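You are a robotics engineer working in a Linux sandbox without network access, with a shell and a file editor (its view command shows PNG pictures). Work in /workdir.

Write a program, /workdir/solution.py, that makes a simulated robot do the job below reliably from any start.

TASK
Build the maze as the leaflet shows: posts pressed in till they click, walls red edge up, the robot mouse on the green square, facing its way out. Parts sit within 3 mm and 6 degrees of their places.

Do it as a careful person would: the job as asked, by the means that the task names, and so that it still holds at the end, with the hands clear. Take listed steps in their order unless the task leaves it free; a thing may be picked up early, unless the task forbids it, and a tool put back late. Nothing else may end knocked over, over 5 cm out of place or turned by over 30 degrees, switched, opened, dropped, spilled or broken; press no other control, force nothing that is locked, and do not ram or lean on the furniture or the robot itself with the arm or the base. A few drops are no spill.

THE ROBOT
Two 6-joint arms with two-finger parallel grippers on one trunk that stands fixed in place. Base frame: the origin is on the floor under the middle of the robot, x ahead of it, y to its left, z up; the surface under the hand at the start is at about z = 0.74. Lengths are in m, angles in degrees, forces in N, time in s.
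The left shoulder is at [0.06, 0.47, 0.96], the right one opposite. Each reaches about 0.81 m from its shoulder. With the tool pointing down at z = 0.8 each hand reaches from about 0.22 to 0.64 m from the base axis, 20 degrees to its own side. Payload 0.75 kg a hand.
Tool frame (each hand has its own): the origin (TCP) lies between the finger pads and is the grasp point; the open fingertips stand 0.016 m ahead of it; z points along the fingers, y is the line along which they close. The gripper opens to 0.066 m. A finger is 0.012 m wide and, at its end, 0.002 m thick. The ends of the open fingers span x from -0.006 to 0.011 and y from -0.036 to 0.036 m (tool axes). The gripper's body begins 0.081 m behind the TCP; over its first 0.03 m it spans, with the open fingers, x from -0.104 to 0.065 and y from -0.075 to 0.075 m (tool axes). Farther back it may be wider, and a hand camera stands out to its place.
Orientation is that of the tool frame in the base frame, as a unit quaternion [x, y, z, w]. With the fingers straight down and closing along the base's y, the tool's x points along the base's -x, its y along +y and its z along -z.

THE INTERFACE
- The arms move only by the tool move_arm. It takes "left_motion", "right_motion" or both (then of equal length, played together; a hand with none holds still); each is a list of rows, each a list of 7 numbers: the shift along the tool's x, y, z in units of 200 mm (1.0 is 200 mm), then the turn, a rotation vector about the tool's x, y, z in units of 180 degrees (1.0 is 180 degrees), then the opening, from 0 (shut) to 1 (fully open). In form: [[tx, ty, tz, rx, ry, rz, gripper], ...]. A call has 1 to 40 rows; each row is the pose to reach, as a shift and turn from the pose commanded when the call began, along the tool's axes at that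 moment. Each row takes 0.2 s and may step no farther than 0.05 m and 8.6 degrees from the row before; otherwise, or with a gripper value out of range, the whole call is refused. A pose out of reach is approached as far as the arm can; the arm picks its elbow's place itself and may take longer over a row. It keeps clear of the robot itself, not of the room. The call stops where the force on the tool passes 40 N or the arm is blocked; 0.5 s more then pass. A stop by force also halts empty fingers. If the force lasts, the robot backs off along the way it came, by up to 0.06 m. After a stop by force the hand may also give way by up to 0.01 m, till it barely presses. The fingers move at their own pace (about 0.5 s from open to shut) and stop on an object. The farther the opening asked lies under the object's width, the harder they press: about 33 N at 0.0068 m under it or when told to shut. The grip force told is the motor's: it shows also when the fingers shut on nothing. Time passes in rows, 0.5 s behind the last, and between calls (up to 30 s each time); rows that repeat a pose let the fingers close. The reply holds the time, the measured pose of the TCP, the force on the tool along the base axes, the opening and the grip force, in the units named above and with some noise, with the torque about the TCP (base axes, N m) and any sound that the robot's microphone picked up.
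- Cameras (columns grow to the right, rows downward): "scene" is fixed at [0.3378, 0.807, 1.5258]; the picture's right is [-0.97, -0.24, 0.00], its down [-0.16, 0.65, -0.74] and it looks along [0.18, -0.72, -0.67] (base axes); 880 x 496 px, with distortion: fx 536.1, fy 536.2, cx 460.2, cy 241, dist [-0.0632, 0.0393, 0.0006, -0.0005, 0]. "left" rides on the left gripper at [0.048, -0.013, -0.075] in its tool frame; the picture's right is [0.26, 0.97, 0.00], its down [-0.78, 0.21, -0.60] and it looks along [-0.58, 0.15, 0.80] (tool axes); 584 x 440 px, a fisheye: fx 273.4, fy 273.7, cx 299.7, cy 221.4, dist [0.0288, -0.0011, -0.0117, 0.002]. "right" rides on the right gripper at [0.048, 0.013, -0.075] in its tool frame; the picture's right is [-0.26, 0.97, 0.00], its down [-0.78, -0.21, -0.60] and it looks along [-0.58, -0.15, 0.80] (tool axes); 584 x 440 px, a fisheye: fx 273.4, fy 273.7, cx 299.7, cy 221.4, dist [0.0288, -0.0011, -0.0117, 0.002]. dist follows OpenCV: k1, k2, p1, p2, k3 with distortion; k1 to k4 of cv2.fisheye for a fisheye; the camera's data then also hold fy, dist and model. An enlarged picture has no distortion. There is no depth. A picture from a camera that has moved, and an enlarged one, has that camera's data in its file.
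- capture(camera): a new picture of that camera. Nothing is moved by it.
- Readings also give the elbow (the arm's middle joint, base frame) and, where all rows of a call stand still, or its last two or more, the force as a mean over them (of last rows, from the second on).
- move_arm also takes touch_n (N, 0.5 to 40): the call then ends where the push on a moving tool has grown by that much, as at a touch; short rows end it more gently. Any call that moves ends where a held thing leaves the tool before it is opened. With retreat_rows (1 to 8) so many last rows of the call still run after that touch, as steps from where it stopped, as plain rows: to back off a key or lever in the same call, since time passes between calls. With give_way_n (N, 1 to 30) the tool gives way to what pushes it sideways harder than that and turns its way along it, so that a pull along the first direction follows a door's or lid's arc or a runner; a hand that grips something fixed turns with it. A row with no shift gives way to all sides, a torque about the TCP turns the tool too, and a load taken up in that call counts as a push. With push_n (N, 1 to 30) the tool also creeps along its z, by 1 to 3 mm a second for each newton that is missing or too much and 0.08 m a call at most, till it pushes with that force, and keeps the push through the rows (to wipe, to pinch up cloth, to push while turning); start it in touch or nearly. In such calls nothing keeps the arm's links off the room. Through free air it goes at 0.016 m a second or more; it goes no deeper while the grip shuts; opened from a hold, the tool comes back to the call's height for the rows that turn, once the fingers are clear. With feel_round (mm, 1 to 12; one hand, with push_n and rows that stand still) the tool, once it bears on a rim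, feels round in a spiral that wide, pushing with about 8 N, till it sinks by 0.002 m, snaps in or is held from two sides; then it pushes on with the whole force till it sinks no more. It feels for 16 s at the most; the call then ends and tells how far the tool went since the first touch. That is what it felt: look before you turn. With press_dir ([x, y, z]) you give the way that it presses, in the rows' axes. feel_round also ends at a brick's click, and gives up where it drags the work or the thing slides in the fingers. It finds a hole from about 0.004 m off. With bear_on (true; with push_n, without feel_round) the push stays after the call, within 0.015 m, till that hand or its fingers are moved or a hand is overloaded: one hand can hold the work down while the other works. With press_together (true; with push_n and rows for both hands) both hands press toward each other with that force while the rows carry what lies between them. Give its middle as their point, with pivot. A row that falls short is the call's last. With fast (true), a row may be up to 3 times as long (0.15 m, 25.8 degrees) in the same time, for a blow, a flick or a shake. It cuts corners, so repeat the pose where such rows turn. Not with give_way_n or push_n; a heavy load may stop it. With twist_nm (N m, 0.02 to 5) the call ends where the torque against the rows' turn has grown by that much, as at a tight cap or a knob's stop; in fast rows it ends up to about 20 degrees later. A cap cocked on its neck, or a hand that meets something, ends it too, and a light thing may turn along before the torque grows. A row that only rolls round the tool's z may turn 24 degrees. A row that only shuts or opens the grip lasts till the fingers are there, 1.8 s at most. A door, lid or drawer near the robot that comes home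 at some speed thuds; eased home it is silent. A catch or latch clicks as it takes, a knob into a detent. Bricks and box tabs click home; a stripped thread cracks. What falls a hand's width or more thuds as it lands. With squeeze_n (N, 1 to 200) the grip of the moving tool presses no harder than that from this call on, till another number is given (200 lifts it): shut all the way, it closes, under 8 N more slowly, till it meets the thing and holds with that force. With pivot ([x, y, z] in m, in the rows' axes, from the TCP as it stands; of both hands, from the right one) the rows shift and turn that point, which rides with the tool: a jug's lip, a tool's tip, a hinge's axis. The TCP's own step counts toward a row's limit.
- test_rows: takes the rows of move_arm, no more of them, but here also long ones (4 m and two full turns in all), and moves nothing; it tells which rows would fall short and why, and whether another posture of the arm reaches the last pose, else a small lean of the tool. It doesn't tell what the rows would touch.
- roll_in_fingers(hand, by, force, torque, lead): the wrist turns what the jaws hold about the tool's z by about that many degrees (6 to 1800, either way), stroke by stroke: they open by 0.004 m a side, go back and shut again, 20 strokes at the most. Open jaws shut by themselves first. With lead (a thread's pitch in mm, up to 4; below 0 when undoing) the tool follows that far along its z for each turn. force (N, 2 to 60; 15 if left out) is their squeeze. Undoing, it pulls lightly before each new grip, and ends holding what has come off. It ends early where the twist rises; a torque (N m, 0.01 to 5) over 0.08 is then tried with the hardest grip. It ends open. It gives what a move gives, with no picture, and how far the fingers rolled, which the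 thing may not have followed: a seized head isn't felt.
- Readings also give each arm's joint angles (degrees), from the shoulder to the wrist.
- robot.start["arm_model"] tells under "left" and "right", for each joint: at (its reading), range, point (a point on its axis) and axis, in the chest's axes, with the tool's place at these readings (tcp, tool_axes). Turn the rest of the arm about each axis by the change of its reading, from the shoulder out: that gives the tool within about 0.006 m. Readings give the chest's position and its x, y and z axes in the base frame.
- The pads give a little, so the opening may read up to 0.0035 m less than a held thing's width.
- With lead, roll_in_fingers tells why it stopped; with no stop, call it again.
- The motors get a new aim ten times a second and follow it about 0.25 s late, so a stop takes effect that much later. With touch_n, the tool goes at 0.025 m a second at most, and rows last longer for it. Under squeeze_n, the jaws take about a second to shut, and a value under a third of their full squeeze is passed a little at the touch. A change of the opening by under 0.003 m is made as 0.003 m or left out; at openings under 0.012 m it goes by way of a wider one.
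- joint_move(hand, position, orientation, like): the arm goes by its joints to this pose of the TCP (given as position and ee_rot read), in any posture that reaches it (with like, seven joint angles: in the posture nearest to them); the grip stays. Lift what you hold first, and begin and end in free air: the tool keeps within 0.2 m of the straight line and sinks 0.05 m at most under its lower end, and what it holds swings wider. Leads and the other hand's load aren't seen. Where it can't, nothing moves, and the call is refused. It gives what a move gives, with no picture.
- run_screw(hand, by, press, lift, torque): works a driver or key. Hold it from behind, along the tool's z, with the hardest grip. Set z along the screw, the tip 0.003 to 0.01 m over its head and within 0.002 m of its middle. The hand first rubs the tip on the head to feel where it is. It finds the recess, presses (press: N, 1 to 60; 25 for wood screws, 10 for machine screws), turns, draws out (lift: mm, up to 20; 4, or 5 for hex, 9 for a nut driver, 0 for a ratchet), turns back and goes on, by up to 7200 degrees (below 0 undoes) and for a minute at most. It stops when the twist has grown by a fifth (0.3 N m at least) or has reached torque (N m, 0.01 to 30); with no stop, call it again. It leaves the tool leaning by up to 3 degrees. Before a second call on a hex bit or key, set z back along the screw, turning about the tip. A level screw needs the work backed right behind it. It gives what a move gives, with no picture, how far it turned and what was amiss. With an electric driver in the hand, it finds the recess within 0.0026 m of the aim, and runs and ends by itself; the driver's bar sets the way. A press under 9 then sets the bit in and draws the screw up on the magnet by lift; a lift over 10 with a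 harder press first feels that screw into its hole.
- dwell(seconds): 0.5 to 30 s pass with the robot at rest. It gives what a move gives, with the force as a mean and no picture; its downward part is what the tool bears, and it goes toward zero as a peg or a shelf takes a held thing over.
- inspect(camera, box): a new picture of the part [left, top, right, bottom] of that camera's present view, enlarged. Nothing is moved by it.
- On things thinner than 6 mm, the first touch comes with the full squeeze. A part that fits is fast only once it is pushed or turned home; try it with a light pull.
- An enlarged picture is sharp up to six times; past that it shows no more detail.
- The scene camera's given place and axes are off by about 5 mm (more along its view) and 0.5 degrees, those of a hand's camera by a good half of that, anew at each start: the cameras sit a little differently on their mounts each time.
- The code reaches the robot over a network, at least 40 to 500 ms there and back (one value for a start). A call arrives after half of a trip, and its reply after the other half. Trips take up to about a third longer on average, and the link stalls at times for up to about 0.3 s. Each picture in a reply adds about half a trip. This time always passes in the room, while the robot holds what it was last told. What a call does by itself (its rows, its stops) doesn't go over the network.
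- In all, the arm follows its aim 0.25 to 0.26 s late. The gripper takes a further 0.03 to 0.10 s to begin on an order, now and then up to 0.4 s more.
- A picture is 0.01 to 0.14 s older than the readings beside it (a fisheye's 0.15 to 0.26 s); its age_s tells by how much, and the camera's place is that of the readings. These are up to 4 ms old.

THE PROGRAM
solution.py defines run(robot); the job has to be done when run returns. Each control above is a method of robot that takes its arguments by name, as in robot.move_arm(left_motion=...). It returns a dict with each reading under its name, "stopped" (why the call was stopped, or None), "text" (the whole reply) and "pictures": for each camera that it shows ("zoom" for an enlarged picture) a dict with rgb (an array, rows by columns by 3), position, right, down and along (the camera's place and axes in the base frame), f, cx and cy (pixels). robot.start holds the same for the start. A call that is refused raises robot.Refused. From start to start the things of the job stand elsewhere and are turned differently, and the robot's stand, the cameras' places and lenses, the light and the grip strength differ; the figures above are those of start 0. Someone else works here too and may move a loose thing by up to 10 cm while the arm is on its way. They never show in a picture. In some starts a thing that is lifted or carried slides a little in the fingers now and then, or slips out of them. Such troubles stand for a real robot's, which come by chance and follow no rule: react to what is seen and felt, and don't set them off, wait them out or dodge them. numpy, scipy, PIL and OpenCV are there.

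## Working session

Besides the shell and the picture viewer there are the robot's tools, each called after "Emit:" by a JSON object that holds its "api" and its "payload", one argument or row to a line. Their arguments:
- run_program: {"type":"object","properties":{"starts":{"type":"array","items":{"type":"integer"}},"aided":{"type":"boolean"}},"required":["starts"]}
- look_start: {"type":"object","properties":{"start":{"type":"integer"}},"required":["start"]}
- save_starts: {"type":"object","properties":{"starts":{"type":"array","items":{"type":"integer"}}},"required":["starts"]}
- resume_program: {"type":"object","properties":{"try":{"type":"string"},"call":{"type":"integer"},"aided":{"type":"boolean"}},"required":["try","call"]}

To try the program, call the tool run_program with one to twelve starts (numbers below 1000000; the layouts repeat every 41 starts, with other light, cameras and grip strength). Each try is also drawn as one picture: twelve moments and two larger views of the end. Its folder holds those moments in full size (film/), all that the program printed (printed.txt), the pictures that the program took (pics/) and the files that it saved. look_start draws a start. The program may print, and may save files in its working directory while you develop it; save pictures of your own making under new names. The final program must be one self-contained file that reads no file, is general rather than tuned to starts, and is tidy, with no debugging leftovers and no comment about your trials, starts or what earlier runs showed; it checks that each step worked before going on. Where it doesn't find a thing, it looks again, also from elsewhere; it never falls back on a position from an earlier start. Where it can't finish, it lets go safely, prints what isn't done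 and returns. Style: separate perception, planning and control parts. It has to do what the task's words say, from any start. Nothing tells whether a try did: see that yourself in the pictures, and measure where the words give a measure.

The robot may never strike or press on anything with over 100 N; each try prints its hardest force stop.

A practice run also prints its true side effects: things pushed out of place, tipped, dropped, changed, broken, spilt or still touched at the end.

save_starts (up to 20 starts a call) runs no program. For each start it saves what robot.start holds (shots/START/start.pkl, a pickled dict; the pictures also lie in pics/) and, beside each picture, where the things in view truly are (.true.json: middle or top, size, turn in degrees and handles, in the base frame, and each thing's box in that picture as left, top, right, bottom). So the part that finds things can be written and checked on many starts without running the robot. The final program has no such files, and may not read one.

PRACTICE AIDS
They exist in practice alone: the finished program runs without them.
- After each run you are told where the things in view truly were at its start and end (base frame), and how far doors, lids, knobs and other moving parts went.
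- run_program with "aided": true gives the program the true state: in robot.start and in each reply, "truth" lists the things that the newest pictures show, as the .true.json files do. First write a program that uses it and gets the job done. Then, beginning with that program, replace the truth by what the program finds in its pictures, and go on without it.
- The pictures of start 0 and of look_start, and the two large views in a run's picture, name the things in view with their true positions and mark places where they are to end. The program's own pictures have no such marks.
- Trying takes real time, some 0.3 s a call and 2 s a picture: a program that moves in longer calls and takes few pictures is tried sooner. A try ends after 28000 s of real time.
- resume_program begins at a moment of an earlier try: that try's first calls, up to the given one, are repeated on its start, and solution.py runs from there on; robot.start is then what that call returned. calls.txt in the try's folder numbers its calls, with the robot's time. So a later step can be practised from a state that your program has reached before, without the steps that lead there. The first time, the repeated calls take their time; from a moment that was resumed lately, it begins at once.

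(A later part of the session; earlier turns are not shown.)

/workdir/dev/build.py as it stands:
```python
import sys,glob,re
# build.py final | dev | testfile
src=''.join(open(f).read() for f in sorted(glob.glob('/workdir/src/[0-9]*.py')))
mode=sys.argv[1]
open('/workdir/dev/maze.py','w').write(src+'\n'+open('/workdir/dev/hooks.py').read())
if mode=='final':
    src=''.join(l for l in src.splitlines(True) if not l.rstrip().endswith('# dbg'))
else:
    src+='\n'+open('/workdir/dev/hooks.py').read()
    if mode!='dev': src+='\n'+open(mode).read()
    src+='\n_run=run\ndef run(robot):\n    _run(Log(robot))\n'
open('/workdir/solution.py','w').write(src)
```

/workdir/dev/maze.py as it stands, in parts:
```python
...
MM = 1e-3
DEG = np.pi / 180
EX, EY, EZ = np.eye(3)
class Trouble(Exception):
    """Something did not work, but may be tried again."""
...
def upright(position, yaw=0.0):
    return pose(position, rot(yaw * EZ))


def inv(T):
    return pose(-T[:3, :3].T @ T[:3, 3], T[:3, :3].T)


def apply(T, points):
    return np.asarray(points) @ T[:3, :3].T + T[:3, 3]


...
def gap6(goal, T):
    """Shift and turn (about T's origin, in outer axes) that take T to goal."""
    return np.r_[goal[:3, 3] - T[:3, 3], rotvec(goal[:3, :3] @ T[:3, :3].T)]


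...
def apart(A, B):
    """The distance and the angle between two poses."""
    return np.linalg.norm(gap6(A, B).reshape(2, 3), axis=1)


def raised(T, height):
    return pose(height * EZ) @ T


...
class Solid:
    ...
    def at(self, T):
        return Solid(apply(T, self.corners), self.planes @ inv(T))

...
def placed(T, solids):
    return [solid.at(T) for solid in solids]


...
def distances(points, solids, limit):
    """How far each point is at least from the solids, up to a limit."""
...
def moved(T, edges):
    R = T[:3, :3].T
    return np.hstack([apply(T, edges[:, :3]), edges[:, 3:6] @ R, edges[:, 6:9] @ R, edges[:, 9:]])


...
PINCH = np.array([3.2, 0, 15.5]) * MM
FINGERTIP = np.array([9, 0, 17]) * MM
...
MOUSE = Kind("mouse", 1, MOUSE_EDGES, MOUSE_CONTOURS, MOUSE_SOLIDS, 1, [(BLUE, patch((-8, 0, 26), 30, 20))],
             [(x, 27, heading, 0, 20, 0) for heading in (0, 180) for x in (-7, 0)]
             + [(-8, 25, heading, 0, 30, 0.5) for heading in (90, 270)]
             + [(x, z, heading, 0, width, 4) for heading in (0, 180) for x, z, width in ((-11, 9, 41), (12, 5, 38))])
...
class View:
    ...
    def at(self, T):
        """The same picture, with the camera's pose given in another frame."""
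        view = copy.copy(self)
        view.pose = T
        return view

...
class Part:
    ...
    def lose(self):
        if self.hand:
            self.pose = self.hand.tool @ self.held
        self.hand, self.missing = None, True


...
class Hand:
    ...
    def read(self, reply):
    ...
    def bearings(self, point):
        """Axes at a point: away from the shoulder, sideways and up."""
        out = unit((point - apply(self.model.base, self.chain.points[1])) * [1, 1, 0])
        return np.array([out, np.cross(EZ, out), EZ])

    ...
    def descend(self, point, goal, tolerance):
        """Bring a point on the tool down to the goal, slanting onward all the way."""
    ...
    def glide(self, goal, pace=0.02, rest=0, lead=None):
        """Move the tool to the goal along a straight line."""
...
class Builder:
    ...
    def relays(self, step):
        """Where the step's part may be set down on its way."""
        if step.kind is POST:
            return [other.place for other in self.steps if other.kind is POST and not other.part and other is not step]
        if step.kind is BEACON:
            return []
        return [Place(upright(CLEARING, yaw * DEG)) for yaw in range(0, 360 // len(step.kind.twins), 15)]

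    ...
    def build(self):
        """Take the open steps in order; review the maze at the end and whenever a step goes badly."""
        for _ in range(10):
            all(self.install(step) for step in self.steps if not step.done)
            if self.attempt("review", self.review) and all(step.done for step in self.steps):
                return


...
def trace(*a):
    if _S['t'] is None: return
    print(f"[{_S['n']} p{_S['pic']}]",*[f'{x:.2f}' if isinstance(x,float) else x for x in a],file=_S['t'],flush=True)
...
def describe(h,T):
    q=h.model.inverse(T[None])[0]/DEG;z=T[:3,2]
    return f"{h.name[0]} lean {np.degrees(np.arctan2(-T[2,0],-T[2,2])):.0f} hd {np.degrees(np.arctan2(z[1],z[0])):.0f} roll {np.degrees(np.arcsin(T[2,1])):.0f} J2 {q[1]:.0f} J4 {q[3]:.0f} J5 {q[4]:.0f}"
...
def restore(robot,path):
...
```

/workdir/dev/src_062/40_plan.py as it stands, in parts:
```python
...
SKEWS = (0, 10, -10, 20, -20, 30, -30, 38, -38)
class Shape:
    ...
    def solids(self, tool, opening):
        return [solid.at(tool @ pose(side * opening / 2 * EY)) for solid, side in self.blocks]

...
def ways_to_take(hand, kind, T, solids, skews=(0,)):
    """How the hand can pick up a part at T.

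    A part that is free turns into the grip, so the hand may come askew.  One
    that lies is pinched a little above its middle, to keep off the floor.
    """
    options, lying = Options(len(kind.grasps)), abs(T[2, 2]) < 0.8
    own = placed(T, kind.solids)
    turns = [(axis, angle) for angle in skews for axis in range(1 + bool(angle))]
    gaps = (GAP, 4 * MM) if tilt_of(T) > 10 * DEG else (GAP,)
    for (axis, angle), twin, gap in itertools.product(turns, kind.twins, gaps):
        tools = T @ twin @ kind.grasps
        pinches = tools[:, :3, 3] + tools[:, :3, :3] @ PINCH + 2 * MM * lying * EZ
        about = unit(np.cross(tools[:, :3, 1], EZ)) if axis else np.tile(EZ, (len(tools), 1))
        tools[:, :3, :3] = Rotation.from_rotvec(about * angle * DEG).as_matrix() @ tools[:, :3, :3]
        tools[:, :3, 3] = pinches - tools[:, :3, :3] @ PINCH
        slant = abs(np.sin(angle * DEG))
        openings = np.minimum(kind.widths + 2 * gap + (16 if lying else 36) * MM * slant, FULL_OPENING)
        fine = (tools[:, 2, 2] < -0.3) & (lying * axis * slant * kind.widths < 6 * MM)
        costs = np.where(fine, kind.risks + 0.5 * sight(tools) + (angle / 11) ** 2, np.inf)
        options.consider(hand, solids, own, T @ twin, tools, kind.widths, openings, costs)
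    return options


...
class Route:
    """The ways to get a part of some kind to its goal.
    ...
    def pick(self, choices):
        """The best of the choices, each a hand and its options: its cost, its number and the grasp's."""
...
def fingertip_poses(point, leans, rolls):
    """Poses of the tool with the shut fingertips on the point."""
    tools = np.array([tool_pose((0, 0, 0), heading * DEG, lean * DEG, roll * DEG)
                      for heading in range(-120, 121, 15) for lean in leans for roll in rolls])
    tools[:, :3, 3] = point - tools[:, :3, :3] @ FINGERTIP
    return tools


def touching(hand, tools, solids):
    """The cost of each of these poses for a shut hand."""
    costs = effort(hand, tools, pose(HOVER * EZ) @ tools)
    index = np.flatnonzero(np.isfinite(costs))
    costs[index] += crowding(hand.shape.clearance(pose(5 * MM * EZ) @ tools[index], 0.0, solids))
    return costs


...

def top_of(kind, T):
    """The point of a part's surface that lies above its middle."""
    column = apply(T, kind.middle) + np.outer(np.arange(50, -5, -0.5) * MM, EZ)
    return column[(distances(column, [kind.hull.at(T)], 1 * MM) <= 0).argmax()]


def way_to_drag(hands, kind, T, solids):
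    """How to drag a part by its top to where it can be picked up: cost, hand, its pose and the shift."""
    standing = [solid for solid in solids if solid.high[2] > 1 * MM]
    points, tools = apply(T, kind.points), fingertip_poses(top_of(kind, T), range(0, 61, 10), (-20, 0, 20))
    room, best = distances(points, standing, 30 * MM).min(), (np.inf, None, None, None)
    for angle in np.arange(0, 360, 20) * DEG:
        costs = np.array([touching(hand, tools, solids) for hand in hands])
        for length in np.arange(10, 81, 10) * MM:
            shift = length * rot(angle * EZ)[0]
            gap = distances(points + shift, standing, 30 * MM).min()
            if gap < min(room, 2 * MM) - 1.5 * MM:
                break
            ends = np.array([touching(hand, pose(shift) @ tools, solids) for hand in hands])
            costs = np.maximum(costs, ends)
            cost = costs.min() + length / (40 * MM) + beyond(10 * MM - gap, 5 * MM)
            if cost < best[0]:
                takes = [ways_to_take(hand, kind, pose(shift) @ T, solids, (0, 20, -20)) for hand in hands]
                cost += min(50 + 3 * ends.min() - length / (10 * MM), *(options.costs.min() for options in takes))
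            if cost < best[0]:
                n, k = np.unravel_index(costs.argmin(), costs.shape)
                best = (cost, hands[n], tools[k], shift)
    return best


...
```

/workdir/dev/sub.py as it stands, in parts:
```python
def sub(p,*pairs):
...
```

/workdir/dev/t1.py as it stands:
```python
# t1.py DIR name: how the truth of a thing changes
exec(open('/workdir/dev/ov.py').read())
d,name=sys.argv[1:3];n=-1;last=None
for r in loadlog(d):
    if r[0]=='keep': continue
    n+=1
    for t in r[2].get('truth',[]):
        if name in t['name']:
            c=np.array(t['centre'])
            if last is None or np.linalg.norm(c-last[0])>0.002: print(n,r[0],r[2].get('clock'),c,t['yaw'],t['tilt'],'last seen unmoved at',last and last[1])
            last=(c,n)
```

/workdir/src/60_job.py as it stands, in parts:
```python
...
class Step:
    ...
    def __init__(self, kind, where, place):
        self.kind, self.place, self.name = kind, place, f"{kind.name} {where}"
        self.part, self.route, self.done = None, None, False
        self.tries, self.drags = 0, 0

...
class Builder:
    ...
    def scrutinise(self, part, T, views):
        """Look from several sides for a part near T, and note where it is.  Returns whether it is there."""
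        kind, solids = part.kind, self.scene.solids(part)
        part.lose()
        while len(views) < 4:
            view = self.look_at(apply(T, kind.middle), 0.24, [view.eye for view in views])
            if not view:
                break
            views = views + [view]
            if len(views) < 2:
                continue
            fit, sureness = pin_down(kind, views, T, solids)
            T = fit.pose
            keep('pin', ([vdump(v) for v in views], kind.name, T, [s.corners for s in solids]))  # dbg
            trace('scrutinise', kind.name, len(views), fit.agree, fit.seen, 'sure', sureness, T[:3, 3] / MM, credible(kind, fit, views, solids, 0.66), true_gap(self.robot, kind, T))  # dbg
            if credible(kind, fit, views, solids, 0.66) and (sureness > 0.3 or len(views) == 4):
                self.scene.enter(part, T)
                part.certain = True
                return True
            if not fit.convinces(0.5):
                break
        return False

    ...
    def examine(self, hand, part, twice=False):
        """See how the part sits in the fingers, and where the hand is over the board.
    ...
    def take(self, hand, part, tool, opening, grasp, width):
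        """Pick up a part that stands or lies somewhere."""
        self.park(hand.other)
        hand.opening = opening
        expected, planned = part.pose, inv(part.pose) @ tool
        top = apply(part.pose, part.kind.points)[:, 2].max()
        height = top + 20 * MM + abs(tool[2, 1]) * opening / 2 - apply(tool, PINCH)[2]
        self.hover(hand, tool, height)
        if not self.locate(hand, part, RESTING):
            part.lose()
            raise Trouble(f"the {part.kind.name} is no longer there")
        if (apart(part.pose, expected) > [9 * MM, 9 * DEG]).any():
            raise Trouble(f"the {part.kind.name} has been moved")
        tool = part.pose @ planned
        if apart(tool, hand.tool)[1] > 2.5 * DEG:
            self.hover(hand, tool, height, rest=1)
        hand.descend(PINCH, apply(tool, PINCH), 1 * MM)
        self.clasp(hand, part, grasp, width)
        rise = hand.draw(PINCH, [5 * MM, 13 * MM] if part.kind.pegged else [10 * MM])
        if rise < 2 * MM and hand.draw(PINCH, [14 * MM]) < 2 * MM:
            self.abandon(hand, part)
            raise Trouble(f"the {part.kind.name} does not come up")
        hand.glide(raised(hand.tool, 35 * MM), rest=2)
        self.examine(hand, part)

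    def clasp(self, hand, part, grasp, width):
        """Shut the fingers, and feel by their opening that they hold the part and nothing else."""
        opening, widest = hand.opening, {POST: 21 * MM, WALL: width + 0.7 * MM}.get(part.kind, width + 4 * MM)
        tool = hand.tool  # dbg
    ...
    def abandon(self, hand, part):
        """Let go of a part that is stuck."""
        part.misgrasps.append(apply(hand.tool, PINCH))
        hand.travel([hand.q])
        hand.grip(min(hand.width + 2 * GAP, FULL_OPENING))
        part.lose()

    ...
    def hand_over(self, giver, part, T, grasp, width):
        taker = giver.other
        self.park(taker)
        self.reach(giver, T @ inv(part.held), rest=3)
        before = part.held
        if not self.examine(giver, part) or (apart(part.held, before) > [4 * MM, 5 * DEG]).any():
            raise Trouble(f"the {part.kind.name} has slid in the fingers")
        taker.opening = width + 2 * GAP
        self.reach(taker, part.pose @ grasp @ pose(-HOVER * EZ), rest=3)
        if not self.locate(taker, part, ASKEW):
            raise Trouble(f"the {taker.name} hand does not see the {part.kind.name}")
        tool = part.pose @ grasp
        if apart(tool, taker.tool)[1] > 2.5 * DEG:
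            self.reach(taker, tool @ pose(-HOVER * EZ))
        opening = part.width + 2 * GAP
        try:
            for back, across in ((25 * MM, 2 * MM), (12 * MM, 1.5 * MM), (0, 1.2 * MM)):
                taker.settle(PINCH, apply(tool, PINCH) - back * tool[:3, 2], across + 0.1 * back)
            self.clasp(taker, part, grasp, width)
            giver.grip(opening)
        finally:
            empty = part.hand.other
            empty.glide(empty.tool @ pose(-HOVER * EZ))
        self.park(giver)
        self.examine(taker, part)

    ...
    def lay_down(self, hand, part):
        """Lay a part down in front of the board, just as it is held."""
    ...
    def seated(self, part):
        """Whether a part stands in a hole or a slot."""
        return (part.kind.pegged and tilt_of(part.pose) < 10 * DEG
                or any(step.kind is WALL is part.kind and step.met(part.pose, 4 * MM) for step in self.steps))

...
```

```bash
cd /workdir; python3 - <<'E'
exec(open('dev/sub.py').read())
sub('src/40_plan.py',
('''    A part that is free turns into the grip, so the hand may come askew.  One
    that lies is pinched a little above its middle, to keep off the floor.
''','''    A part that is free turns into the grip, so the hand may come askew; all but
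    the heavy mouse also tip into it.  One that lies is pinched a little above
    its middle, to keep off the floor.
'''),
("for axis in range(1 + bool(angle))]","for axis in range(1 + (angle != 0 and kind is not MOUSE))]"))
E
python3 dev/build.py dev
cat > dev/m2.py <<'E'
exec(open('/workdir/dev/ov.py').read())
d='/workdir/runs/063_start14'
b=restore(None,d+'/state_795.pkl');h=b.hands[0];part=[p for p in b.scene.parts if p.kind is MOUSE][0]
step=b.steps[-1];S=b.scene.solids(part)
route=Route(b.hands,MOUSE,step.place,b.relays(step),b.meetings,S)
for x,y in ((210,245),(210,265),(210,300),(210,340),(210,400),(195,245),(195,280),(180,250),(160,250),(225,265),(225,330)):
    out=[]
    for yaw in range(-20,61,10):
        T=upright((x*MM,y*MM,-12*MM),yaw*DEG)
        o=ways_to_take(h,MOUSE,T,S,SKEWS);c,n,k=route.pick([(h,o)])
        if np.isfinite(c): out.append(f"{o.costs[k]:4.0f}/{np.linalg.norm(gap6(o.tools[k],T@MOUSE.grasps[k])[3:])/DEG:2.0f}w{MOUSE.widths[k]/MM:.0f}")
        else: out.append('   inf    ')
    print(x,y,round(np.hypot(x+500,y-470)),*out)
E
time python3 dev/m2.py; grep -n "def convinces" -A4 src/20_vision.py; cat > dev/m3.py <<'E'
import glob,sys,re
n=0
for d in sorted(glob.glob('/workdir/runs/*')):
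    if int(d.split('/')[-1][:3])<int(sys.argv[1]): continue
    try: L=open(d+'/trace.txt').read().split('\n')
    except OSError: continue
    for i,l in enumerate(L):
        if '== TAKE' in l:
            for j in range(i+1,min(i+30,len(L))):
                if '== ' in L[j]: break
                if 'examine' in L[j]:
                    a,s=map(int,L[j].split('examine')[1].split()[:2]);n+=1
                    if a<0.66*s:
                        nxt=[x.split('] ',1)[1][:50] for x in L[j+1:j+25] if 'TROUBLE' in x or 'examine' in x or 'both' in x][:3]
                        print(d.split('/')[-1],re.sub(r'\s+',' ',l)[:120],a,s,[re.sub(r' slip.*| moved.*','',x) for x in nxt])
                    break
print(n)
E
python3 dev/m3.py 57 | cut -c1-290
```

```text
210 245 745    inf        inf        inf        inf        inf        inf        inf        inf        inf    
210 265 739   25/20w20   23/20w20   24/20w20   27/30w20   32/38w20   31/30w30    inf        inf        inf    
210 300 730   13/20w20   15/20w20   12/20w20   12/20w20   14/20w20   16/30w20   17/30w30   14/20w30   14/10w30
210 340 722    9/ 0w20    8/ 0w20    9/ 0w20    9/20w20   10/20w20   12/30w20   10/20w30    9/20w30    7/10w30
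210 400 713    7/ 0w20    5/ 0w20    5/ 0w20    7/ 0w20    9/20w20    8/20w20    8/20w30    7/20w30    5/10w30
195 245 731   16/ 0w20   13/20w20   12/20w20   13/20w20   15/30w20   16/30w30   13/20w30   12/10w30   13/10w30
195 280 721    8/ 0w20    8/ 0w20    9/20w20    9/20w20   10/20w20   12/30w30    8/20w30    7/10w30    7/ 0w30
180 250 715    5/ 0w20    6/ 0w20    7/ 0w20    9/20w20    9/20w20    8/20w30    7/20w30    5/10w30    5/10w30
160 250 696    5/ 0w20    6/ 0w20    4/ 0w20    5/ 0w20    6/20w30    4/10w30    3/10w30    3/ 0w30    2/ 0w30
225 265 753    inf        inf        inf        inf        inf        inf        inf        inf        inf    
225 330 738   20/20w20    inf       27/20w20   23/20w20   22/20w20   25/30w20   31/38w20    inf        inf    
149:    def convinces(self, share=0.62, count=35):
150-        return self.share > share and self.agree >= count
151-
152-
153-def ranked(fits):
058_start16 [349 p83] == TAKE post [-51.37 162.7 9.03] l lean 15 hd 87 roll -0 J2 58 J4 -15 J5 87 [ 0. 0. 30.] skew 0.00 cost 1.60 110 171 ['examine 116 174']
059_start11 [545 p105] == TAKE wall [108.88 0.57 24.29] r lean 44 hd 20 roll 20 J2 65 J4 -28 J5 30 [-31. 0. 31.] skew 20.00 cost 8.3 29 70 ['examine 30 99', 'examine 31 100', 'examine 31 100']
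063_start14 [699 p137] == TAKE beacon [11.92 11.91 11.17] l lean 35 hd -62 roll -15 J2 65 J4 26 J5 41 [0. 0. 8.] skew 38.00 cost 17. 70 150 ['examine 74 127', 'TROUBLE the beacon has slid in the fingers', 'examine 70 129']
063_start15 [688 p130] == TAKE mouse [207.51 272.31 -12. ] l lean 30 hd -20 roll 30 J2 66 J4 6 J5 26 [-8. 0. 25.] skew 30.00 cost 13 70 178 ['TROUBLE the left arm was held up: stopped in row 4', 'TROUBLE no hand gets at the mouse', 'TROUBLE no hand gets at the mouse']
611
real	0m6.748s
user	0m9.386s
sys	0m0.408s
```

```bash
cd /workdir; python3 - <<'E'
exec(open('dev/sub.py').read())
sub('src/40_plan.py',
(('def top_of(kind, T):','    for angle in np.arange(0, 360, 20) * DEG:'),'''def handles(kind, T, outward):
    """Points on a part's top: above its middle, and as far inward as the top stays level."""
    column = apply(T, kind.middle) + np.outer(np.arange(50, -5, -0.5) * MM, EZ)
    top = column[(distances(column, [kind.hull.at(T)], 1 * MM) <= 0).argmax()]
    spots = top + np.array(list(itertools.product(range(-24, 25, 2), range(-24, 25, 2), [0]))) * MM
    depths = [distances(spots + 3 * MM * aside - 1.5 * MM * EZ, placed(T, kind.solids), 1 * MM)
              for aside in (EX, -EX, EY, -EY)]
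    return top, min([top, *spots[np.max(depths, axis=0) <= 0]], key=outward.dot)


def way_to_drag(hands, kind, T, solids):
    """How to drag a part by its top to where it can be picked up: cost, hand, its pose and the shift."""
    nearest = max(hands, key=lambda hand: hand.side * T[1, 3])
    for point in handles(kind, T, nearest.bearings(T[:3, 3])[0]):
        tools = fingertip_poses(point, (0, 10, 20, 30, 40, 45, 50, 55, 60), (-20, 0, 20))
        first = np.array([touching(hand, tools, solids) for hand in hands])
        if first.min() < 12:
            break
    standing = [solid for solid in solids if solid.high[2] > 1 * MM]
    points, tools, first = apply(T, kind.points), tools[np.isfinite(first).any(0)], first[:, np.isfinite(first).any(0)]
    room, best = distances(points, standing, 30 * MM).min(), (np.inf, None, None, None)
'''),
('''    for angle in np.arange(0, 360, 20) * DEG:
        costs = np.array([touching(hand, tools, solids) for hand in hands])
''','''    for angle in np.arange(0, 360 * bool(len(tools)), 20) * DEG:
        costs = first
'''))
sub('src/60_job.py',
("self.tries, self.drags = 0, 0","self.tries, self.drags, self.misses = 0, 0, 0"),
('''            part.lose()
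            raise Trouble(f"no hand gets at the {kind.name}")
''','''            part.lose()
            step.misses += 1
            raise (Trouble if step.misses < 4 else Hopeless)(f"no hand gets at the {kind.name}")
'''),
('''        expected, planned = part.pose, inv(part.pose) @ tool
''','''        expected, planned, loose = part.pose, inv(part.pose) @ tool, not self.seated(part)
'''),
('''        hand.glide(raised(hand.tool, 35 * MM), rest=2)
        self.examine(hand, part)
''','''        hand.glide(raised(hand.tool, 35 * MM), rest=2)
        if not self.examine(hand, part) and loose and len(part.misgrasps) < 3:
            hand.descend(PINCH, apply(tool, PINCH) + 2 * MM * EZ, 2 * MM)
            self.abandon(hand, part)
            raise Trouble(f"the {part.kind.name} hangs askew in the {hand.name} hand")
'''),
('"""Let go of a part that is stuck."""','"""Let go of a part that is stuck or badly held."""'),
('''        if not self.examine(giver, part) or (apart(part.held, before) > [4 * MM, 5 * DEG]).any():
''','''        if not (self.examine(giver, part) or self.examine(giver, part, twice=True)):
            self.lay_down(giver, part)
            raise Trouble(f"the {part.kind.name} does not hang right in the {giver.name} hand")
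        if (apart(part.held, before) > [4 * MM, 5 * DEG]).any():
'''))
E
grep -n "top_of" src/*.py; python3 dev/build.py dev
cat > dev/m4.py <<'E'
exec(open('/workdir/dev/ov.py').read())
d='/workdir/runs/063_start14'
b=restore(None,d+'/state_795.pkl');h=b.hands[0];part=[p for p in b.scene.parts if p.kind is MOUSE][0]
S=b.scene.solids(part)
for x,y in ((210,245),(210,265),(225,265),(235,265),(287,291)):
    for yaw in (-20,20,50,90,180):
        T=upright((x*MM,y*MM,-12*MM),yaw*DEG);t=time.time()
        c,hand,tool,shift=way_to_drag(b.hands,MOUSE,T,S)
        print(x,y,yaw,round(c,1),hand and (describe(hand,tool),apply(inv(T),apply(tool,FINGERTIP))/MM,shift/MM),round(time.time()-t,1))
E
python3 dev/m4.py; grep -n "CHECKPOINT built" runs/063_start15/trace.txt | tail -1;  grep -n "CHECKPOINT built" runs/061_start12/trace.txt | tail -2
```

```text
210 245 -20 9.9 ('l lean 55 hd -32 roll 20 J2 65 J4 69 J5 19', array([-19.86,  -5.65,  31.75]), array([-65.78,  23.94,   0.  ])) 2.0
210 245 20 10.8 ('l lean 55 hd -32 roll 20 J2 65 J4 68 J5 19', array([-19.86,   5.65,  31.75]), array([-75.18,  27.36,   0.  ])) 1.7
210 245 50 11.7 ('l lean 55 hd -32 roll 20 J2 66 J4 63 J5 19', array([-17.73,   7.36,  31.75]), array([-61.28,  51.42,   0.  ])) 1.2
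210 245 90 21.2 ('l lean 60 hd -30 roll 0 J2 68 J4 71 J5 19', array([ 3.5 ,  6.  , 31.75]), array([-61.28,  51.42,   0.  ])) 0.7
210 245 180 inf None 0.0
210 265 -20 8.3 ('l lean 45 hd -4 roll -20 J2 65 J4 -27 J5 27', array([-19.86,  -5.65,  31.75]), array([-60.,  -0.,   0.])) 2.5
210 265 20 9.0 ('l lean 55 hd 0 roll 0 J2 65 J4 -57 J5 23', array([-19.86,   5.65,  31.75]), array([-75.18,  27.36,   0.  ])) 2.1
210 265 50 8.4 ('l lean 55 hd -32 roll 20 J2 65 J4 69 J5 20', array([-17.73,   7.36,  31.75]), array([-65.78,  23.94,   0.  ])) 1.5
210 265 90 13.7 ('l lean 60 hd -30 roll 0 J2 67 J4 76 J5 20', array([ 3.5 ,  6.  , 31.75]), array([-75.18,  27.36,   0.  ])) 1.3
210 265 180 15.8 ('l lean 60 hd -30 roll 0 J2 67 J4 75 J5 20', array([ 3.5 , -6.  , 31.75]), array([-75.18,  27.36,   0.  ])) 1.8
225 265 -20 16.4 ('l lean 60 hd -30 roll 0 J2 67 J4 76 J5 20', array([-19.86,  -5.65,  31.75]), array([-75.18,  27.36,   0.  ])) 1.7
225 265 20 18.1 ('l lean 60 hd -30 roll 0 J2 67 J4 75 J5 20', array([-19.86,   5.65,  31.75]), array([-75.18,  27.36,   0.  ])) 1.5
225 265 50 inf None 0.0
225 265 90 inf None 0.0
225 265 180 inf None 0.0
235 265 -20 inf None 0.0
235 265 20 inf None 0.0
235 265 50 inf None 0.0
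235 265 90 inf None 0.0
235 265 180 inf None 0.0
287 291 -20 inf None 0.0
287 291 20 inf None 0.0
287 291 50 inf None 0.0
287 291 90 inf None 0.0
287 291 180 inf None 0.0
753:[688 p130] CHECKPOINT built 688
748:[659 p127] CHECKPOINT built 659
812:[714 p137] CHECKPOINT built 714
```

```bash
cd /workdir; cat > dev/e33.py <<'E'
def run(robot):
    b=restore(robot,'/workdir/runs/063_start15/state_688.pkl')
    for s in b.steps: s.misses=0
    b.steps[-1].drags=-6
    b.build();print([s.done for s in b.steps])
E
python3 dev/build.py dev/e33.py
```

```text
(no output)
```

Emit:
{"api": "resume_program", "payload": {
  "try": "063_start15",
  "call": 688,
  "aided": true
}}

```text
start 15: the program ran to its end; ended at 1643 s after 309 calls; force stops 0; side effects: none; picture: runs/067_start15/film.png
truly, at the start (base frame, m): maze wall middle [0.344, -0.178, 0.76], turned -68.0 degrees; maze wall middle [0.421, -0.316, 0.76], turned -83.0 degrees; maze wall middle [0.495, -0.331, 0.76], turned -109.0 degrees; maze wall middle [0.588, -0.346, 0.76], turned -99.0 degrees; maze wall middle [0.637, -0.306, 0.76], turned -86.0 degrees; maze wall middle [0.719, -0.321, 0.76], turned -86.0 degrees; goal beacon middle [0.645, 0.265, 0.77], turned 90.0 degrees; robot mouse middle [0.768, 0.273, 0.756], turned -62.0 degrees; maze post middle [0.455, 0.325, 0.768], turned -90.0 degrees; maze post middle [0.505, 0.325, 0.768], turned -90.0 degrees; maze post middle [0.555, 0.325, 0.768], turned -90.0 degrees; maze post middle [0.455, 0.275, 0.768], turned -90.0 degrees; maze post middle [0.505, 0.275, 0.768], turned -90.0 degrees; maze post middle [0.555, 0.275, 0.768], turned -90.0 degrees
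truly, at the end (base frame, m): maze wall middle [0.605, 0.135, 0.772], turned -90.0 degrees; maze wall middle [0.65, 0.0, 0.772], turned 180.0 degrees; maze wall middle [0.47, 0.09, 0.772], turned 0.0 degrees; maze wall middle [0.515, 0.045, 0.772], turned -90.0 degrees; maze wall middle [0.605, -0.045, 0.772], turned -90.0 degrees; maze wall middle [0.56, -0.091, 0.772], turned -180.0 degrees; goal beacon middle [0.65, -0.045, 0.77], turned -12.0 degrees; robot mouse middle [0.47, 0.134, 0.768], turned -90.0 degrees; maze post middle [0.515, 0.09, 0.768], turned 0.0 degrees; maze post middle [0.515, 0.0, 0.768], turned -90.0 degrees; maze post middle [0.515, -0.09, 0.768], turned -90.0 degrees; maze post middle [0.605, 0.0, 0.768], turned 180.0 degrees; maze post middle [0.605, 0.09, 0.768], turned 0.0 degrees; maze post middle [0.605, -0.09, 0.768], turned 180.0 degrees; leaflet middle [0.831, -0.034, 0.873], turned -94.0 degrees
mouse on the green square: the left hand has no good hold of the mouse
mouse on the green square: the left hand has no good hold of the mouse
mouse on the green square: the left arm was held up: stopped in row 5 (left hand): the held thing left the tool; the commanded pose is now the measured one
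mouse on the green square: the right hand has no free way
[True, True, True, True, True, True, True, True, True, True, True, True, True, True]
```

```bash
cd /workdir; d=$(ls -d runs/* | tail -1); echo $d; head -70 $d/trace.txt | cut -c1-220; python3 dev/t1.py $d "robot mouse" | head -30
```

```text
runs/067_start15
[0 p0] == DRAG mouse [208.83 273.03  19.75] [-80.  -0.   0.] l lean 60 hd 4 roll -20 J2 64 J4 -92 J5 20
[0 p0]   way right 0.00 0 4.00 11
[2 p0]   way left 0.00 0 4.00 11
[4 p1]    from [-8.15  0.7  41.43]
[5 p1]    down 19.21 [-4.27  0.18 19.29]
[6 p1]    down 8.11 [-2.56 -0.19  8.89]
[7 p1]    down 2.55 [-0.89 -0.35  2.63]
[8 p1]    down 0.00 [-0.33 -0.59  0.24]
[9 p1]    sink [208.76 272.86   1.94] [-8.9  3.   6.8]
[10 p1]    sink [209.07 272.72   1.83] [-9.5  3.8  7. ]
[10 p1]  touch [ 0.24 -0.31 -0.17] [-9.5  3.8  7. ]
[11 p1]  dragged [-83.09   2.5   -7.78] [11.  -4.  -8.3]
[12 p1]   way left 0.00 0 4.00 12
[14 p2] survey [124.42 274.81] True
[14 p2]   spot mouse [209.82 271.28 -14.51] 29.08 201 221
[14 p2]   way left 0.00 0 4.00 7
[16 p3] scrutinise mouse 2 363 439 sure 1.56 [208.34 271.49 -11.71] True TRUE d [ 0.3 -0.1 -0. ] dyaw -0.3 tilt 0/0.4
[16 p3] == DRAG mouse [209.7  272.1   20.05] [-80.  -0.   0.] l lean 60 hd 4 roll -20 J2 65 J4 -91 J5 20
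[16 p3]   way left 0.00 0 4.00 16
[18 p4]    from [-7.55  3.94 41.78]
[19 p4]    down 19.39 [-5.04 -0.33 19.4 ]
[20 p4]    down 8.20 [-2.25 -0.86  7.96]
[21 p4]    down 2.60 [-1.26 -0.66  3.46]
[22 p4]    down 0.00 [-0.91  0.66 -0.18]
[23 p4]    sink [209.68 272.69   2.54] [-8.5  3.4  8.6]
[24 p4]    sink [210.5  272.43   2.37] [-9.5  4.3  7. ]
[25 p4]    sink [212.29 271.51   2.25] [-9.9  4.8  7.5]
[26 p4]    sink [215.08 270.41   2.25] [-10.4   3.4   8.6]
[27 p4]  touch [ 5.58 -1.79  0.25] [-4.6  1.5  4.7]
[28 p4]  dragged [-77.47   1.13  -8.14] [ 5.4 -0.8 -6.5]
[29 p4]   way left 0.00 0 4.00 8
[31 p5] survey [130.86 272.62] True
[31 p5]   spot mouse [212.69 271.57 -14.19] 27.98 193 225
[31 p5]   way left 0.00 0 4.00 10
[33 p6] scrutinise mouse 2 351 443 sure 1.54 [210.37 270.83 -11.72] True TRUE d [-0.7  0.3 -0. ] dyaw 0.8 tilt 0/0.6
[33 p6] == DRAG mouse [211.72 271.69  20.02] [-80.  -0.   0.] l lean 60 hd 4 roll -20 J2 65 J4 -90 J5 20
[33 p6]   way left 0.00 0 4.00 16
[35 p7]    from [-8.24  1.95 41.27]
[36 p7]    down 19.13 [-4.87  1.02 19.77]
[37 p7]    down 8.07 [-2.14 -0.2   8.67]
[38 p7]    down 2.53 [-1.15 -0.39  2.62]
[39 p7]    down 0.00 [ 0.69 -0.65  1.02]
[40 p7]    sink [212.88 270.6    2.63] [-11.1   3.7   6.2]
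[41 p7]    sink [214.25 270.32   2.79] [-10.8   3.6   6.3]
[42 p7]    sink [216.26 269.31   2.58] [-11.4   3.6   8.1]
[43 p7]    sink [218.59 268.82   2.45] [-10.6   3.7   8.1]
[44 p7]  touch [ 7.35 -3.3   0.74] [-10.1   4.4   7.8]
[45 p7]  dragged [-74.64  -0.63  -6.36] [ 9.2 -2.5 -6.8]
[46 p7]   way left 0.00 0 4.00 9
[48 p8] survey [135.72 270.2 ] True
[48 p8]   spot mouse [213.18 272.52 -13.92] 29.24 192 223
[48 p8]   way left 0.00 0 4.00 9
[50 p9] scrutinise mouse 2 357 439 sure 1.62 [211.07 272.14 -11.69] True TRUE d [-0.5  0.1 -0.1] dyaw 0.2 tilt 0/0.3
[50 p9] == DRAG mouse [212.45 272.89  20.06] [-80.  -0.   0.] l lean 60 hd 4 roll -20 J2 65 J4 -90 J5 20
[50 p9]   way left 0.00 0 4.00 16
[52 p10]    from [-7.54  3.25 40.66]
[53 p10]    down 18.83 [-5.35 -0.6  20.13]
[54 p10]    down 7.92 [-2.59 -0.32  8.23]
[55 p10]    down 2.46 [-1.15  0.25  2.12]
[56 p10]    down 0.00 [0.37 0.12 0.22]
[57 p10]    sink [212.6  272.74   2.5 ] [-10.7   3.7   7.7]
[58 p10]    sink [213.   272.69   2.45] [-8.5  4.2  7. ]
[59 p10]    sink [214.23 272.34   2.41] [-7.6  2.9  7.6]
[60 p10]    sink [216.51 271.22   2.38] [-9.2  3.8  8.9]
[61 p10]  touch [ 4.5  -1.91  0.41] [-1.1  0.6  2.7]
[62 p10]  dragged [-78.07   0.86  -6.78] [ 9.5 -4.  -6.9]
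[63 p10]   way left 0.00 0 4.00 8
[65 p11] survey [133. 273.] True
[65 p11]   spot mouse [215.26 272.02 -14.3 ] 29.22 188 217
[65 p11]   way left 0.00 0 4.00 10
0 start 988.4 [0.77 0.27 0.76] -62.0 0 last seen unmoved at None
11 move_arm 1014.9 [0.77 0.27 0.76] -62.0 0 last seen unmoved at 10
62 move_arm 1134.7 [0.77 0.27 0.76] -60.0 0 last seen unmoved at 61
181 move_arm 1389.6 [0.78 0.27 0.76] -90.0 2 last seen unmoved at 180
182 move_arm 1390.8 [0.78 0.26 0.76] -91.0 0 last seen unmoved at 181
183 move_arm 1392.1 [0.78 0.26 0.8 ] -91.0 0 last seen unmoved at 182
185 move_arm 1401.2 [0.34 0.01 0.77] 166.0 2 last seen unmoved at 184
192 move_arm 1414.5 [0.34 0.01 0.77] 165.0 1 last seen unmoved at 191
198 move_arm 1426.2 [0.35 0.   0.76] 165.0 1 last seen unmoved at 197
199 move_arm 1427.0 [0.35 0.   0.76] 165.0 1 last seen unmoved at 198
200 move_arm 1427.8 [0.35 0.   0.76] 165.0 1 last seen unmoved at 199
211 move_arm 1445.1 [0.35 0.   0.76] 165.0 0 last seen unmoved at 210
212 move_arm 1446.1 [0.35 0.   0.77] 165.0 2 last seen unmoved at 211
213 move_arm 1447.5 [0.35 0.   0.8 ] 165.0 2 last seen unmoved at 212
215 move_arm 1450.0 [ 0.34 -0.15  0.77] 154.0 94 last seen unmoved at 214
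234 move_arm 1490.0 [ 0.34 -0.15  0.78] 154.0 95 last seen unmoved at 233
235 move_arm 1491.4 [ 0.34 -0.15  0.81] 154.0 96 last seen unmoved at 234
237 move_arm 1501.8 [ 0.35 -0.07  0.81] 164.0 13 last seen unmoved at 236
238 move_arm 1504.0 [ 0.35 -0.01  0.78] 165.0 3 last seen unmoved at 237
244 move_arm 1517.9 [ 0.35 -0.01  0.77] 165.0 0 last seen unmoved at 243
250 move_arm 1529.5 [ 0.35 -0.    0.77] 164.0 0 last seen unmoved at 249
251 move_arm 1530.3 [ 0.35 -0.    0.76] 165.0 0 last seen unmoved at 250
253 move_arm 1532.3 [ 0.35 -0.    0.76] 164.0 0 last seen unmoved at 252
266 move_arm 1555.0 [ 0.35 -0.    0.77] 163.0 1 last seen unmoved at 265
267 move_arm 1556.6 [0.35 0.   0.8 ] 163.0 2 last seen unmoved at 266
269 move_arm 1563.4 [0.47 0.14 0.78] -90.0 3 last seen unmoved at 268
271 move_arm 1566.7 [0.46 0.14 0.78] -90.0 1 last seen unmoved at 270
273 move_arm 1569.5 [0.47 0.14 0.78] -90.0 1 last seen unmoved at 272
274 move_arm 1570.3 [0.47 0.13 0.77] -90.0 1 last seen unmoved at 273
276 move_arm 1571.8 [0.47 0.13 0.78] -90.0 1 last seen unmoved at 275
```

```bash
cd /workdir; d=runs/067_start15; grep -E "==|TROUBLE|examine|both|clasp|TEXT|check |scrut" $d/trace.txt | tail -42 | cut -c1-215; grep -n "left the tool" runs/0[56]*/trace.txt | grep -v "(test)" | cut -c1-110
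```

```text
[154 p26] clasp 34.60 30.00 [-10.98   0.71   5.06] [ 0.2   0.24 -0.13]
[155 p26] TROUBLE the left hand has no good hold of the mouse
[159 p26] == DRAG mouse [215.42 269.3   20.78] [-80.  -0.   0.] l lean 60 hd 4 roll -20 J2 66 J4 -87 J5 20
[174 p29] scrutinise mouse 2 331 422 sure 1.51 [214.88 268.84 -11.7 ] True TRUE d [-0.2  0.3 -0. ] dyaw 0.4 tilt 0/0.1
[174 p29] == TAKE mouse [214.88 268.84 -11.7 ] l lean 55 hd 2 roll -0 J2 66 J4 -62 J5 19 [-7.  0. 27.] skew 30.00 cost 26.78
[181 p30] clasp 19.20 20.00 [-7.8   4.26  5.37] [ 0.34 -1.64  0.34]
[184 p31] examine 160 195 slip [-3.35  0.55  3.67  1.41 -2.25  1.21] board 0 0 [-0.  0.  0.] at [221.19 264.31  34.91] TRUE d [-1.7 -1.4 -0.7] dyaw -0.5 tilt 0/0.3
[184 p31] == PUT mouse relay [-210.    0.  -12.] l lean 53 hd -103 roll -0 J2 44 J4 84 J5 42 cost 7.83
[187 p32] examine 160 199 slip [ 1.48 -0.14 -0.64 -0.08  1.77 -0.9 ] board 1 1 [ 0.05 -0.    0.44] at [-214.79    9.13    2.74] TRUE d [ 0.  -0.2  0.6] dyaw 0.6 tilt 2/1.7
[189 p33] both 302 409 moved [ 0.41 -0.33  0.01 -0.12  0.55  1.54] board 116 174 [0.19 0.38 0.86] from [-0.01 -0.66  0.75] TRUE d [0.4 0.1 0.5] dyaw -1.0 tilt 2/1.9
[193 p34] examine 154 192 slip [ 0.04 -0.19  0.03  0.11  0.24  0.78] board 5 6 [ 0.14 -0.    0.55] at [-216.08    8.04    3.42] TRUE d [ 0.6  0.5 -0.2] dyaw 0.4 tilt 1/0.5
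[195 p35] both 280 406 moved [ 0.14 -0.52  0.1  -0.39  1.08  1.2 ] board 114 174 [-0.09  0.6   0.71] from [-0.01 -0.66  0.75] TRUE d [ 0.1 -0.1  0.7] dyaw -0.8 tilt 1/0.7
[204 p36] check mouse 165 207 [-210.22    1.43  -12.1 ] moved [-0.22  1.43 -0.1   0.45 -0.09 -0.07] TRUE d [-0.4  0.1  0.4] dyaw 0.1 tilt 0/0.5
[204 p36] == TAKE mouse [-210.22    1.43  -12.1 ] l lean 5 hd -105 roll -0 J2 49 J4 3 J5 59 [ 0.  0. 27.] skew 0.00 cost 0.64
[211 p37] clasp 18.80 20.00 [-6.4  11.32  1.94] [-0.39 -0.8  -0.  ]
[214 p38] examine 168 202 slip [ 0.5   1.04 -0.56 -0.13  0.85 -0.16] board 30 31 [-0.15  0.05 -0.28] at [-211.06    4.39   28.06] TRUE d [ 0.2 -0.2  0.3] dyaw 0.2 tilt 2/2.9
[214 p38] == PUT mouse goal [-90.5 135.    0. ] l lean 6 hd -1 roll -0 J2 43 J4 -5 J5 54 cost 0.14
[215 p38] TEXT move_arm stopped in row 5 (left hand): the held thing left the tool; the commanded pose is now the measured one ['stopped in row 5 (left hand): the held thing left the tool; the commanded pose is now 
[217 p38] TROUBLE the left arm was held up: stopped in row 5 (left hand): the held thing left the tool; the commanded pose is now the measured one
[224 p40] scrutinise mouse 2 285 377 sure 1.0527688 [-224.01 -161.45   12.01] True TRUE d [0.3 0.2 0.9] dyaw 178.0 tilt 94/91.5
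[224 p40] == TAKE mouse [-224.01 -161.45   12.01] r lean -32 hd -115 roll -0 J2 55 J4 -4 J5 93 [ 0.  0. 27.] skew 0.00 cost 2.05
[233 p41] clasp 18.80 20.00 [-7.74 -9.48  2.65] [ 0.22 -0.07 -0.02]
[236 p42] examine 137 177 slip [ 1.53 -0.21 -0.37 -0.44  2.23 -0.16] board 13 13 [-0.34 -0.09 -0.16] at [-224.3  -162.3    53.97] TRUE d [-0.8  0.2  0.7] dyaw 180.0 tilt 96/97.9
[236 p42] == PUT mouse relay [-210.    0.  -12.] r lean 62 hd 75 roll -0 J2 42 J4 149 J5 39 cost 9.64
[239 p43] examine 135 171 slip [-0.55 -0.06  0.47  0.12 -2.37 -0.35] board 0 2 [0. 0. 0.] at [-212.28   -4.36    7.14] TRUE d [-0.1 -0.5  0.2] dyaw 0.0 tilt 3/2.8
[241 p44] both 304 394 moved [-0.    0.05 -0.08  0.54  0.23  0.08] board 161 189 [-0.37  0.41 -0.35] from [-0.01  0.67  0.75] TRUE d [-0.1  0.6  0.3] dyaw -0.0 tilt 3/3.2
[245 p45] examine 143 175 slip [ 0.09  0.02 -0.15  0.15  0.34 -0.05] board 19 47 [-0.01  0.   -0.29] at [-212.95   -6.32    4.57] TRUE d [ 0.4 -0.3  0.7] dyaw 0.5 tilt 0/0.1
[247 p46] both 310 391 moved [-0.03 -0.13  0.04  0.21  0.02 -0.07] board 159 187 [ 0.06  0.32 -0.11] from [-0.    0.66  0.75] TRUE d [0.4 0.9 0.6] dyaw 0.6 tilt 0/0.1
[256 p47] check mouse 168 199 [-209.5     1.06  -11.89] moved [ 0.5   1.06  0.11 -0.26 -0.01 -1.56] TRUE d [-0.1 -0.7  0.1] dyaw 0.6 tilt 0/0.3
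[256 p47] == TAKE mouse [-209.5     1.06  -11.89] l lean 5 hd -106 roll 0 J2 49 J4 4 J5 58 [ 0.  0. 27.] skew 0.00 cost 0.63
[265 p48] clasp 18.80 20.00 [-6.18 11.5   2.48] [ 0.29 -0.66 -0.31]
[268 p49] examine 164 197 slip [-0.27  0.89  0.53  0.15  0.89 -0.15] board 34 34 [ 0.13  0.35 -0.2 ] at [-210.33    1.44   31.62] TRUE d [0.5 0.6 0.7] dyaw -0.2 tilt 2/2.5
[268 p49] == PUT mouse goal [-90.5 135.    0. ] l lean 6 hd 1 roll 0 J2 43 J4 -5 J5 54 cost 0.14
[270 p50] examine 138 198 slip [-0.91  0.09  0.72 -0.18 -2.29  0.05] board 106 111 [ 0.29  0.19 -0.34] at [-94.64 143.44  13.89] TRUE d [-0.2 -0.3  1.3] dyaw 0.0 tilt 3/2.3
[272 p51] examine 132 198 slip [-0.07 -0.01 -0.06 -0.01 -0.08  0.04] board 100 105 [-0.22 -0.22  0.01] at [-99.38 139.75  14.57] TRUE d [-0.1  0.3  0.7] dyaw 0.0 tilt 1/0.1
[278 p52] examine 138 198 slip [-0.02 -0.    0.02  0.03  0.01 -0.04] board 98 106 [ 0.28 -0.05  0.11] at [-98.29 141.19  11.96] TRUE d [-0.3 -0.2  1.3] dyaw 0.1 tilt 0/0.4
[280 p53] both 180 311 moved [-0.03 -0.04  0.14 -0.01 -0.   -0.06] board 207 302 [ 0.27 -0.14  0.24] from [-0.84 -0.23  0.49] TRUE d [ 0.7 -1.1  1.2] dyaw 0.1 tilt 1/0.4
[280 p53] TROUBLE the right hand has no free way
[284 p53] == PUT mouse goal [-90.5 135.    0. ] l lean 4 hd -0 roll 0 J2 44 J4 -3 J5 57 cost 1.22
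[288 p54] examine 141 198 slip [-0.   -0.04 -0.03  0.03  0.01  0.04] board 97 104 [-0.21 -0.13 -0.21] at [-97.17 140.72  15.26] TRUE d [-0.4  0.3  1. ] dyaw 0.2 tilt 1/0.2
[290 p55] both 190 329 moved [ 0.05  0.01  0.03  0.07 -0.07  0.02] board 204 301 [ 0.55 -0.51  0.2 ] from [-0.85 -0.22  0.48] TRUE d [ 0.6 -0.7  1. ] dyaw 0.1 tilt 1/0.2
[299 p56] check mouse 179 229 [-90.81 134.57  -0.91] moved [-0.31 -0.43 -0.91 -0.03  0.44 -0.18] TRUE d [-0.8 -0.6  1.2] dyaw 0.2 tilt 0/0.4
runs/051_start2/trace.txt:511:[512 p95] TEXT move_arm stopped in row 4 (right hand): the held thing left the t
runs/051_start2/trace.txt:512:[513 p95] TROUBLE the right arm was held up: stopped in row 4 (right hand): the 
runs/051_start7/trace.txt:139:[165 p54] TEXT move_arm stopped in row 13 (left hand): the held thing left the t
runs/051_start7/trace.txt:140:[166 p54] TROUBLE the left arm was held up: stopped in row 13 (left hand): the h
runs/059_start11/trace.txt:878:[729 p175] TEXT move_arm stopped in row 3 (right hand): the held thing left the
runs/059_start11/trace.txt:879:[730 p175] TROUBLE the right arm was held up: stopped in row 3 (right hand): th
runs/059_start2/trace.txt:622:[551 p101] TEXT move_arm stopped in row 7 (right hand): the held thing left the 
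runs/059_start2/trace.txt:623:[552 p101] TROUBLE the right arm was held up: stopped in row 7 (right hand): the
runs/059_start2/trace.txt:756:[641 p116] TEXT move_arm stopped in row 9 (right hand): the held thing left the 
runs/059_start2/trace.txt:758:[642 p116] TROUBLE the right arm was held up: stopped in row 9 (right hand): the
runs/061_start10/trace.txt:497:[443 p89] TEXT move_arm stopped in row 4 (right hand): the held thing left the 
runs/061_start10/trace.txt:498:[444 p89] TROUBLE the right arm was held up: stopped in row 4 (right hand): the
runs/061_start15/trace.txt:525:[462 p90] TEXT move_arm stopped in row 5 (left hand): the held thing left the t
runs/061_start15/trace.txt:526:[463 p90] TROUBLE the left arm was held up: stopped in row 5 (left hand): the h
runs/063_start14/trace.txt:725:[678 p132] TEXT move_arm stopped in row 30 (right hand): the held thing left th
runs/063_start14/trace.txt:726:[680 p132] TROUBLE the right arm was held up: stopped in row 30 (right hand): t
runs/063_start15/trace.txt:771:[703 p132] TEXT move_arm stopped in row 4 (left hand): the held thing left the 
runs/063_start15/trace.txt:772:[705 p132] TROUBLE the left arm was held up: stopped in row 4 (left hand): the 
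runs/067_start15/trace.txt:233:[215 p38] TEXT move_arm stopped in row 5 (left hand): the held thing left the t
runs/067_start15/trace.txt:234:[217 p38] TROUBLE the left arm was held up: stopped in row 5 (left hand): the h
```

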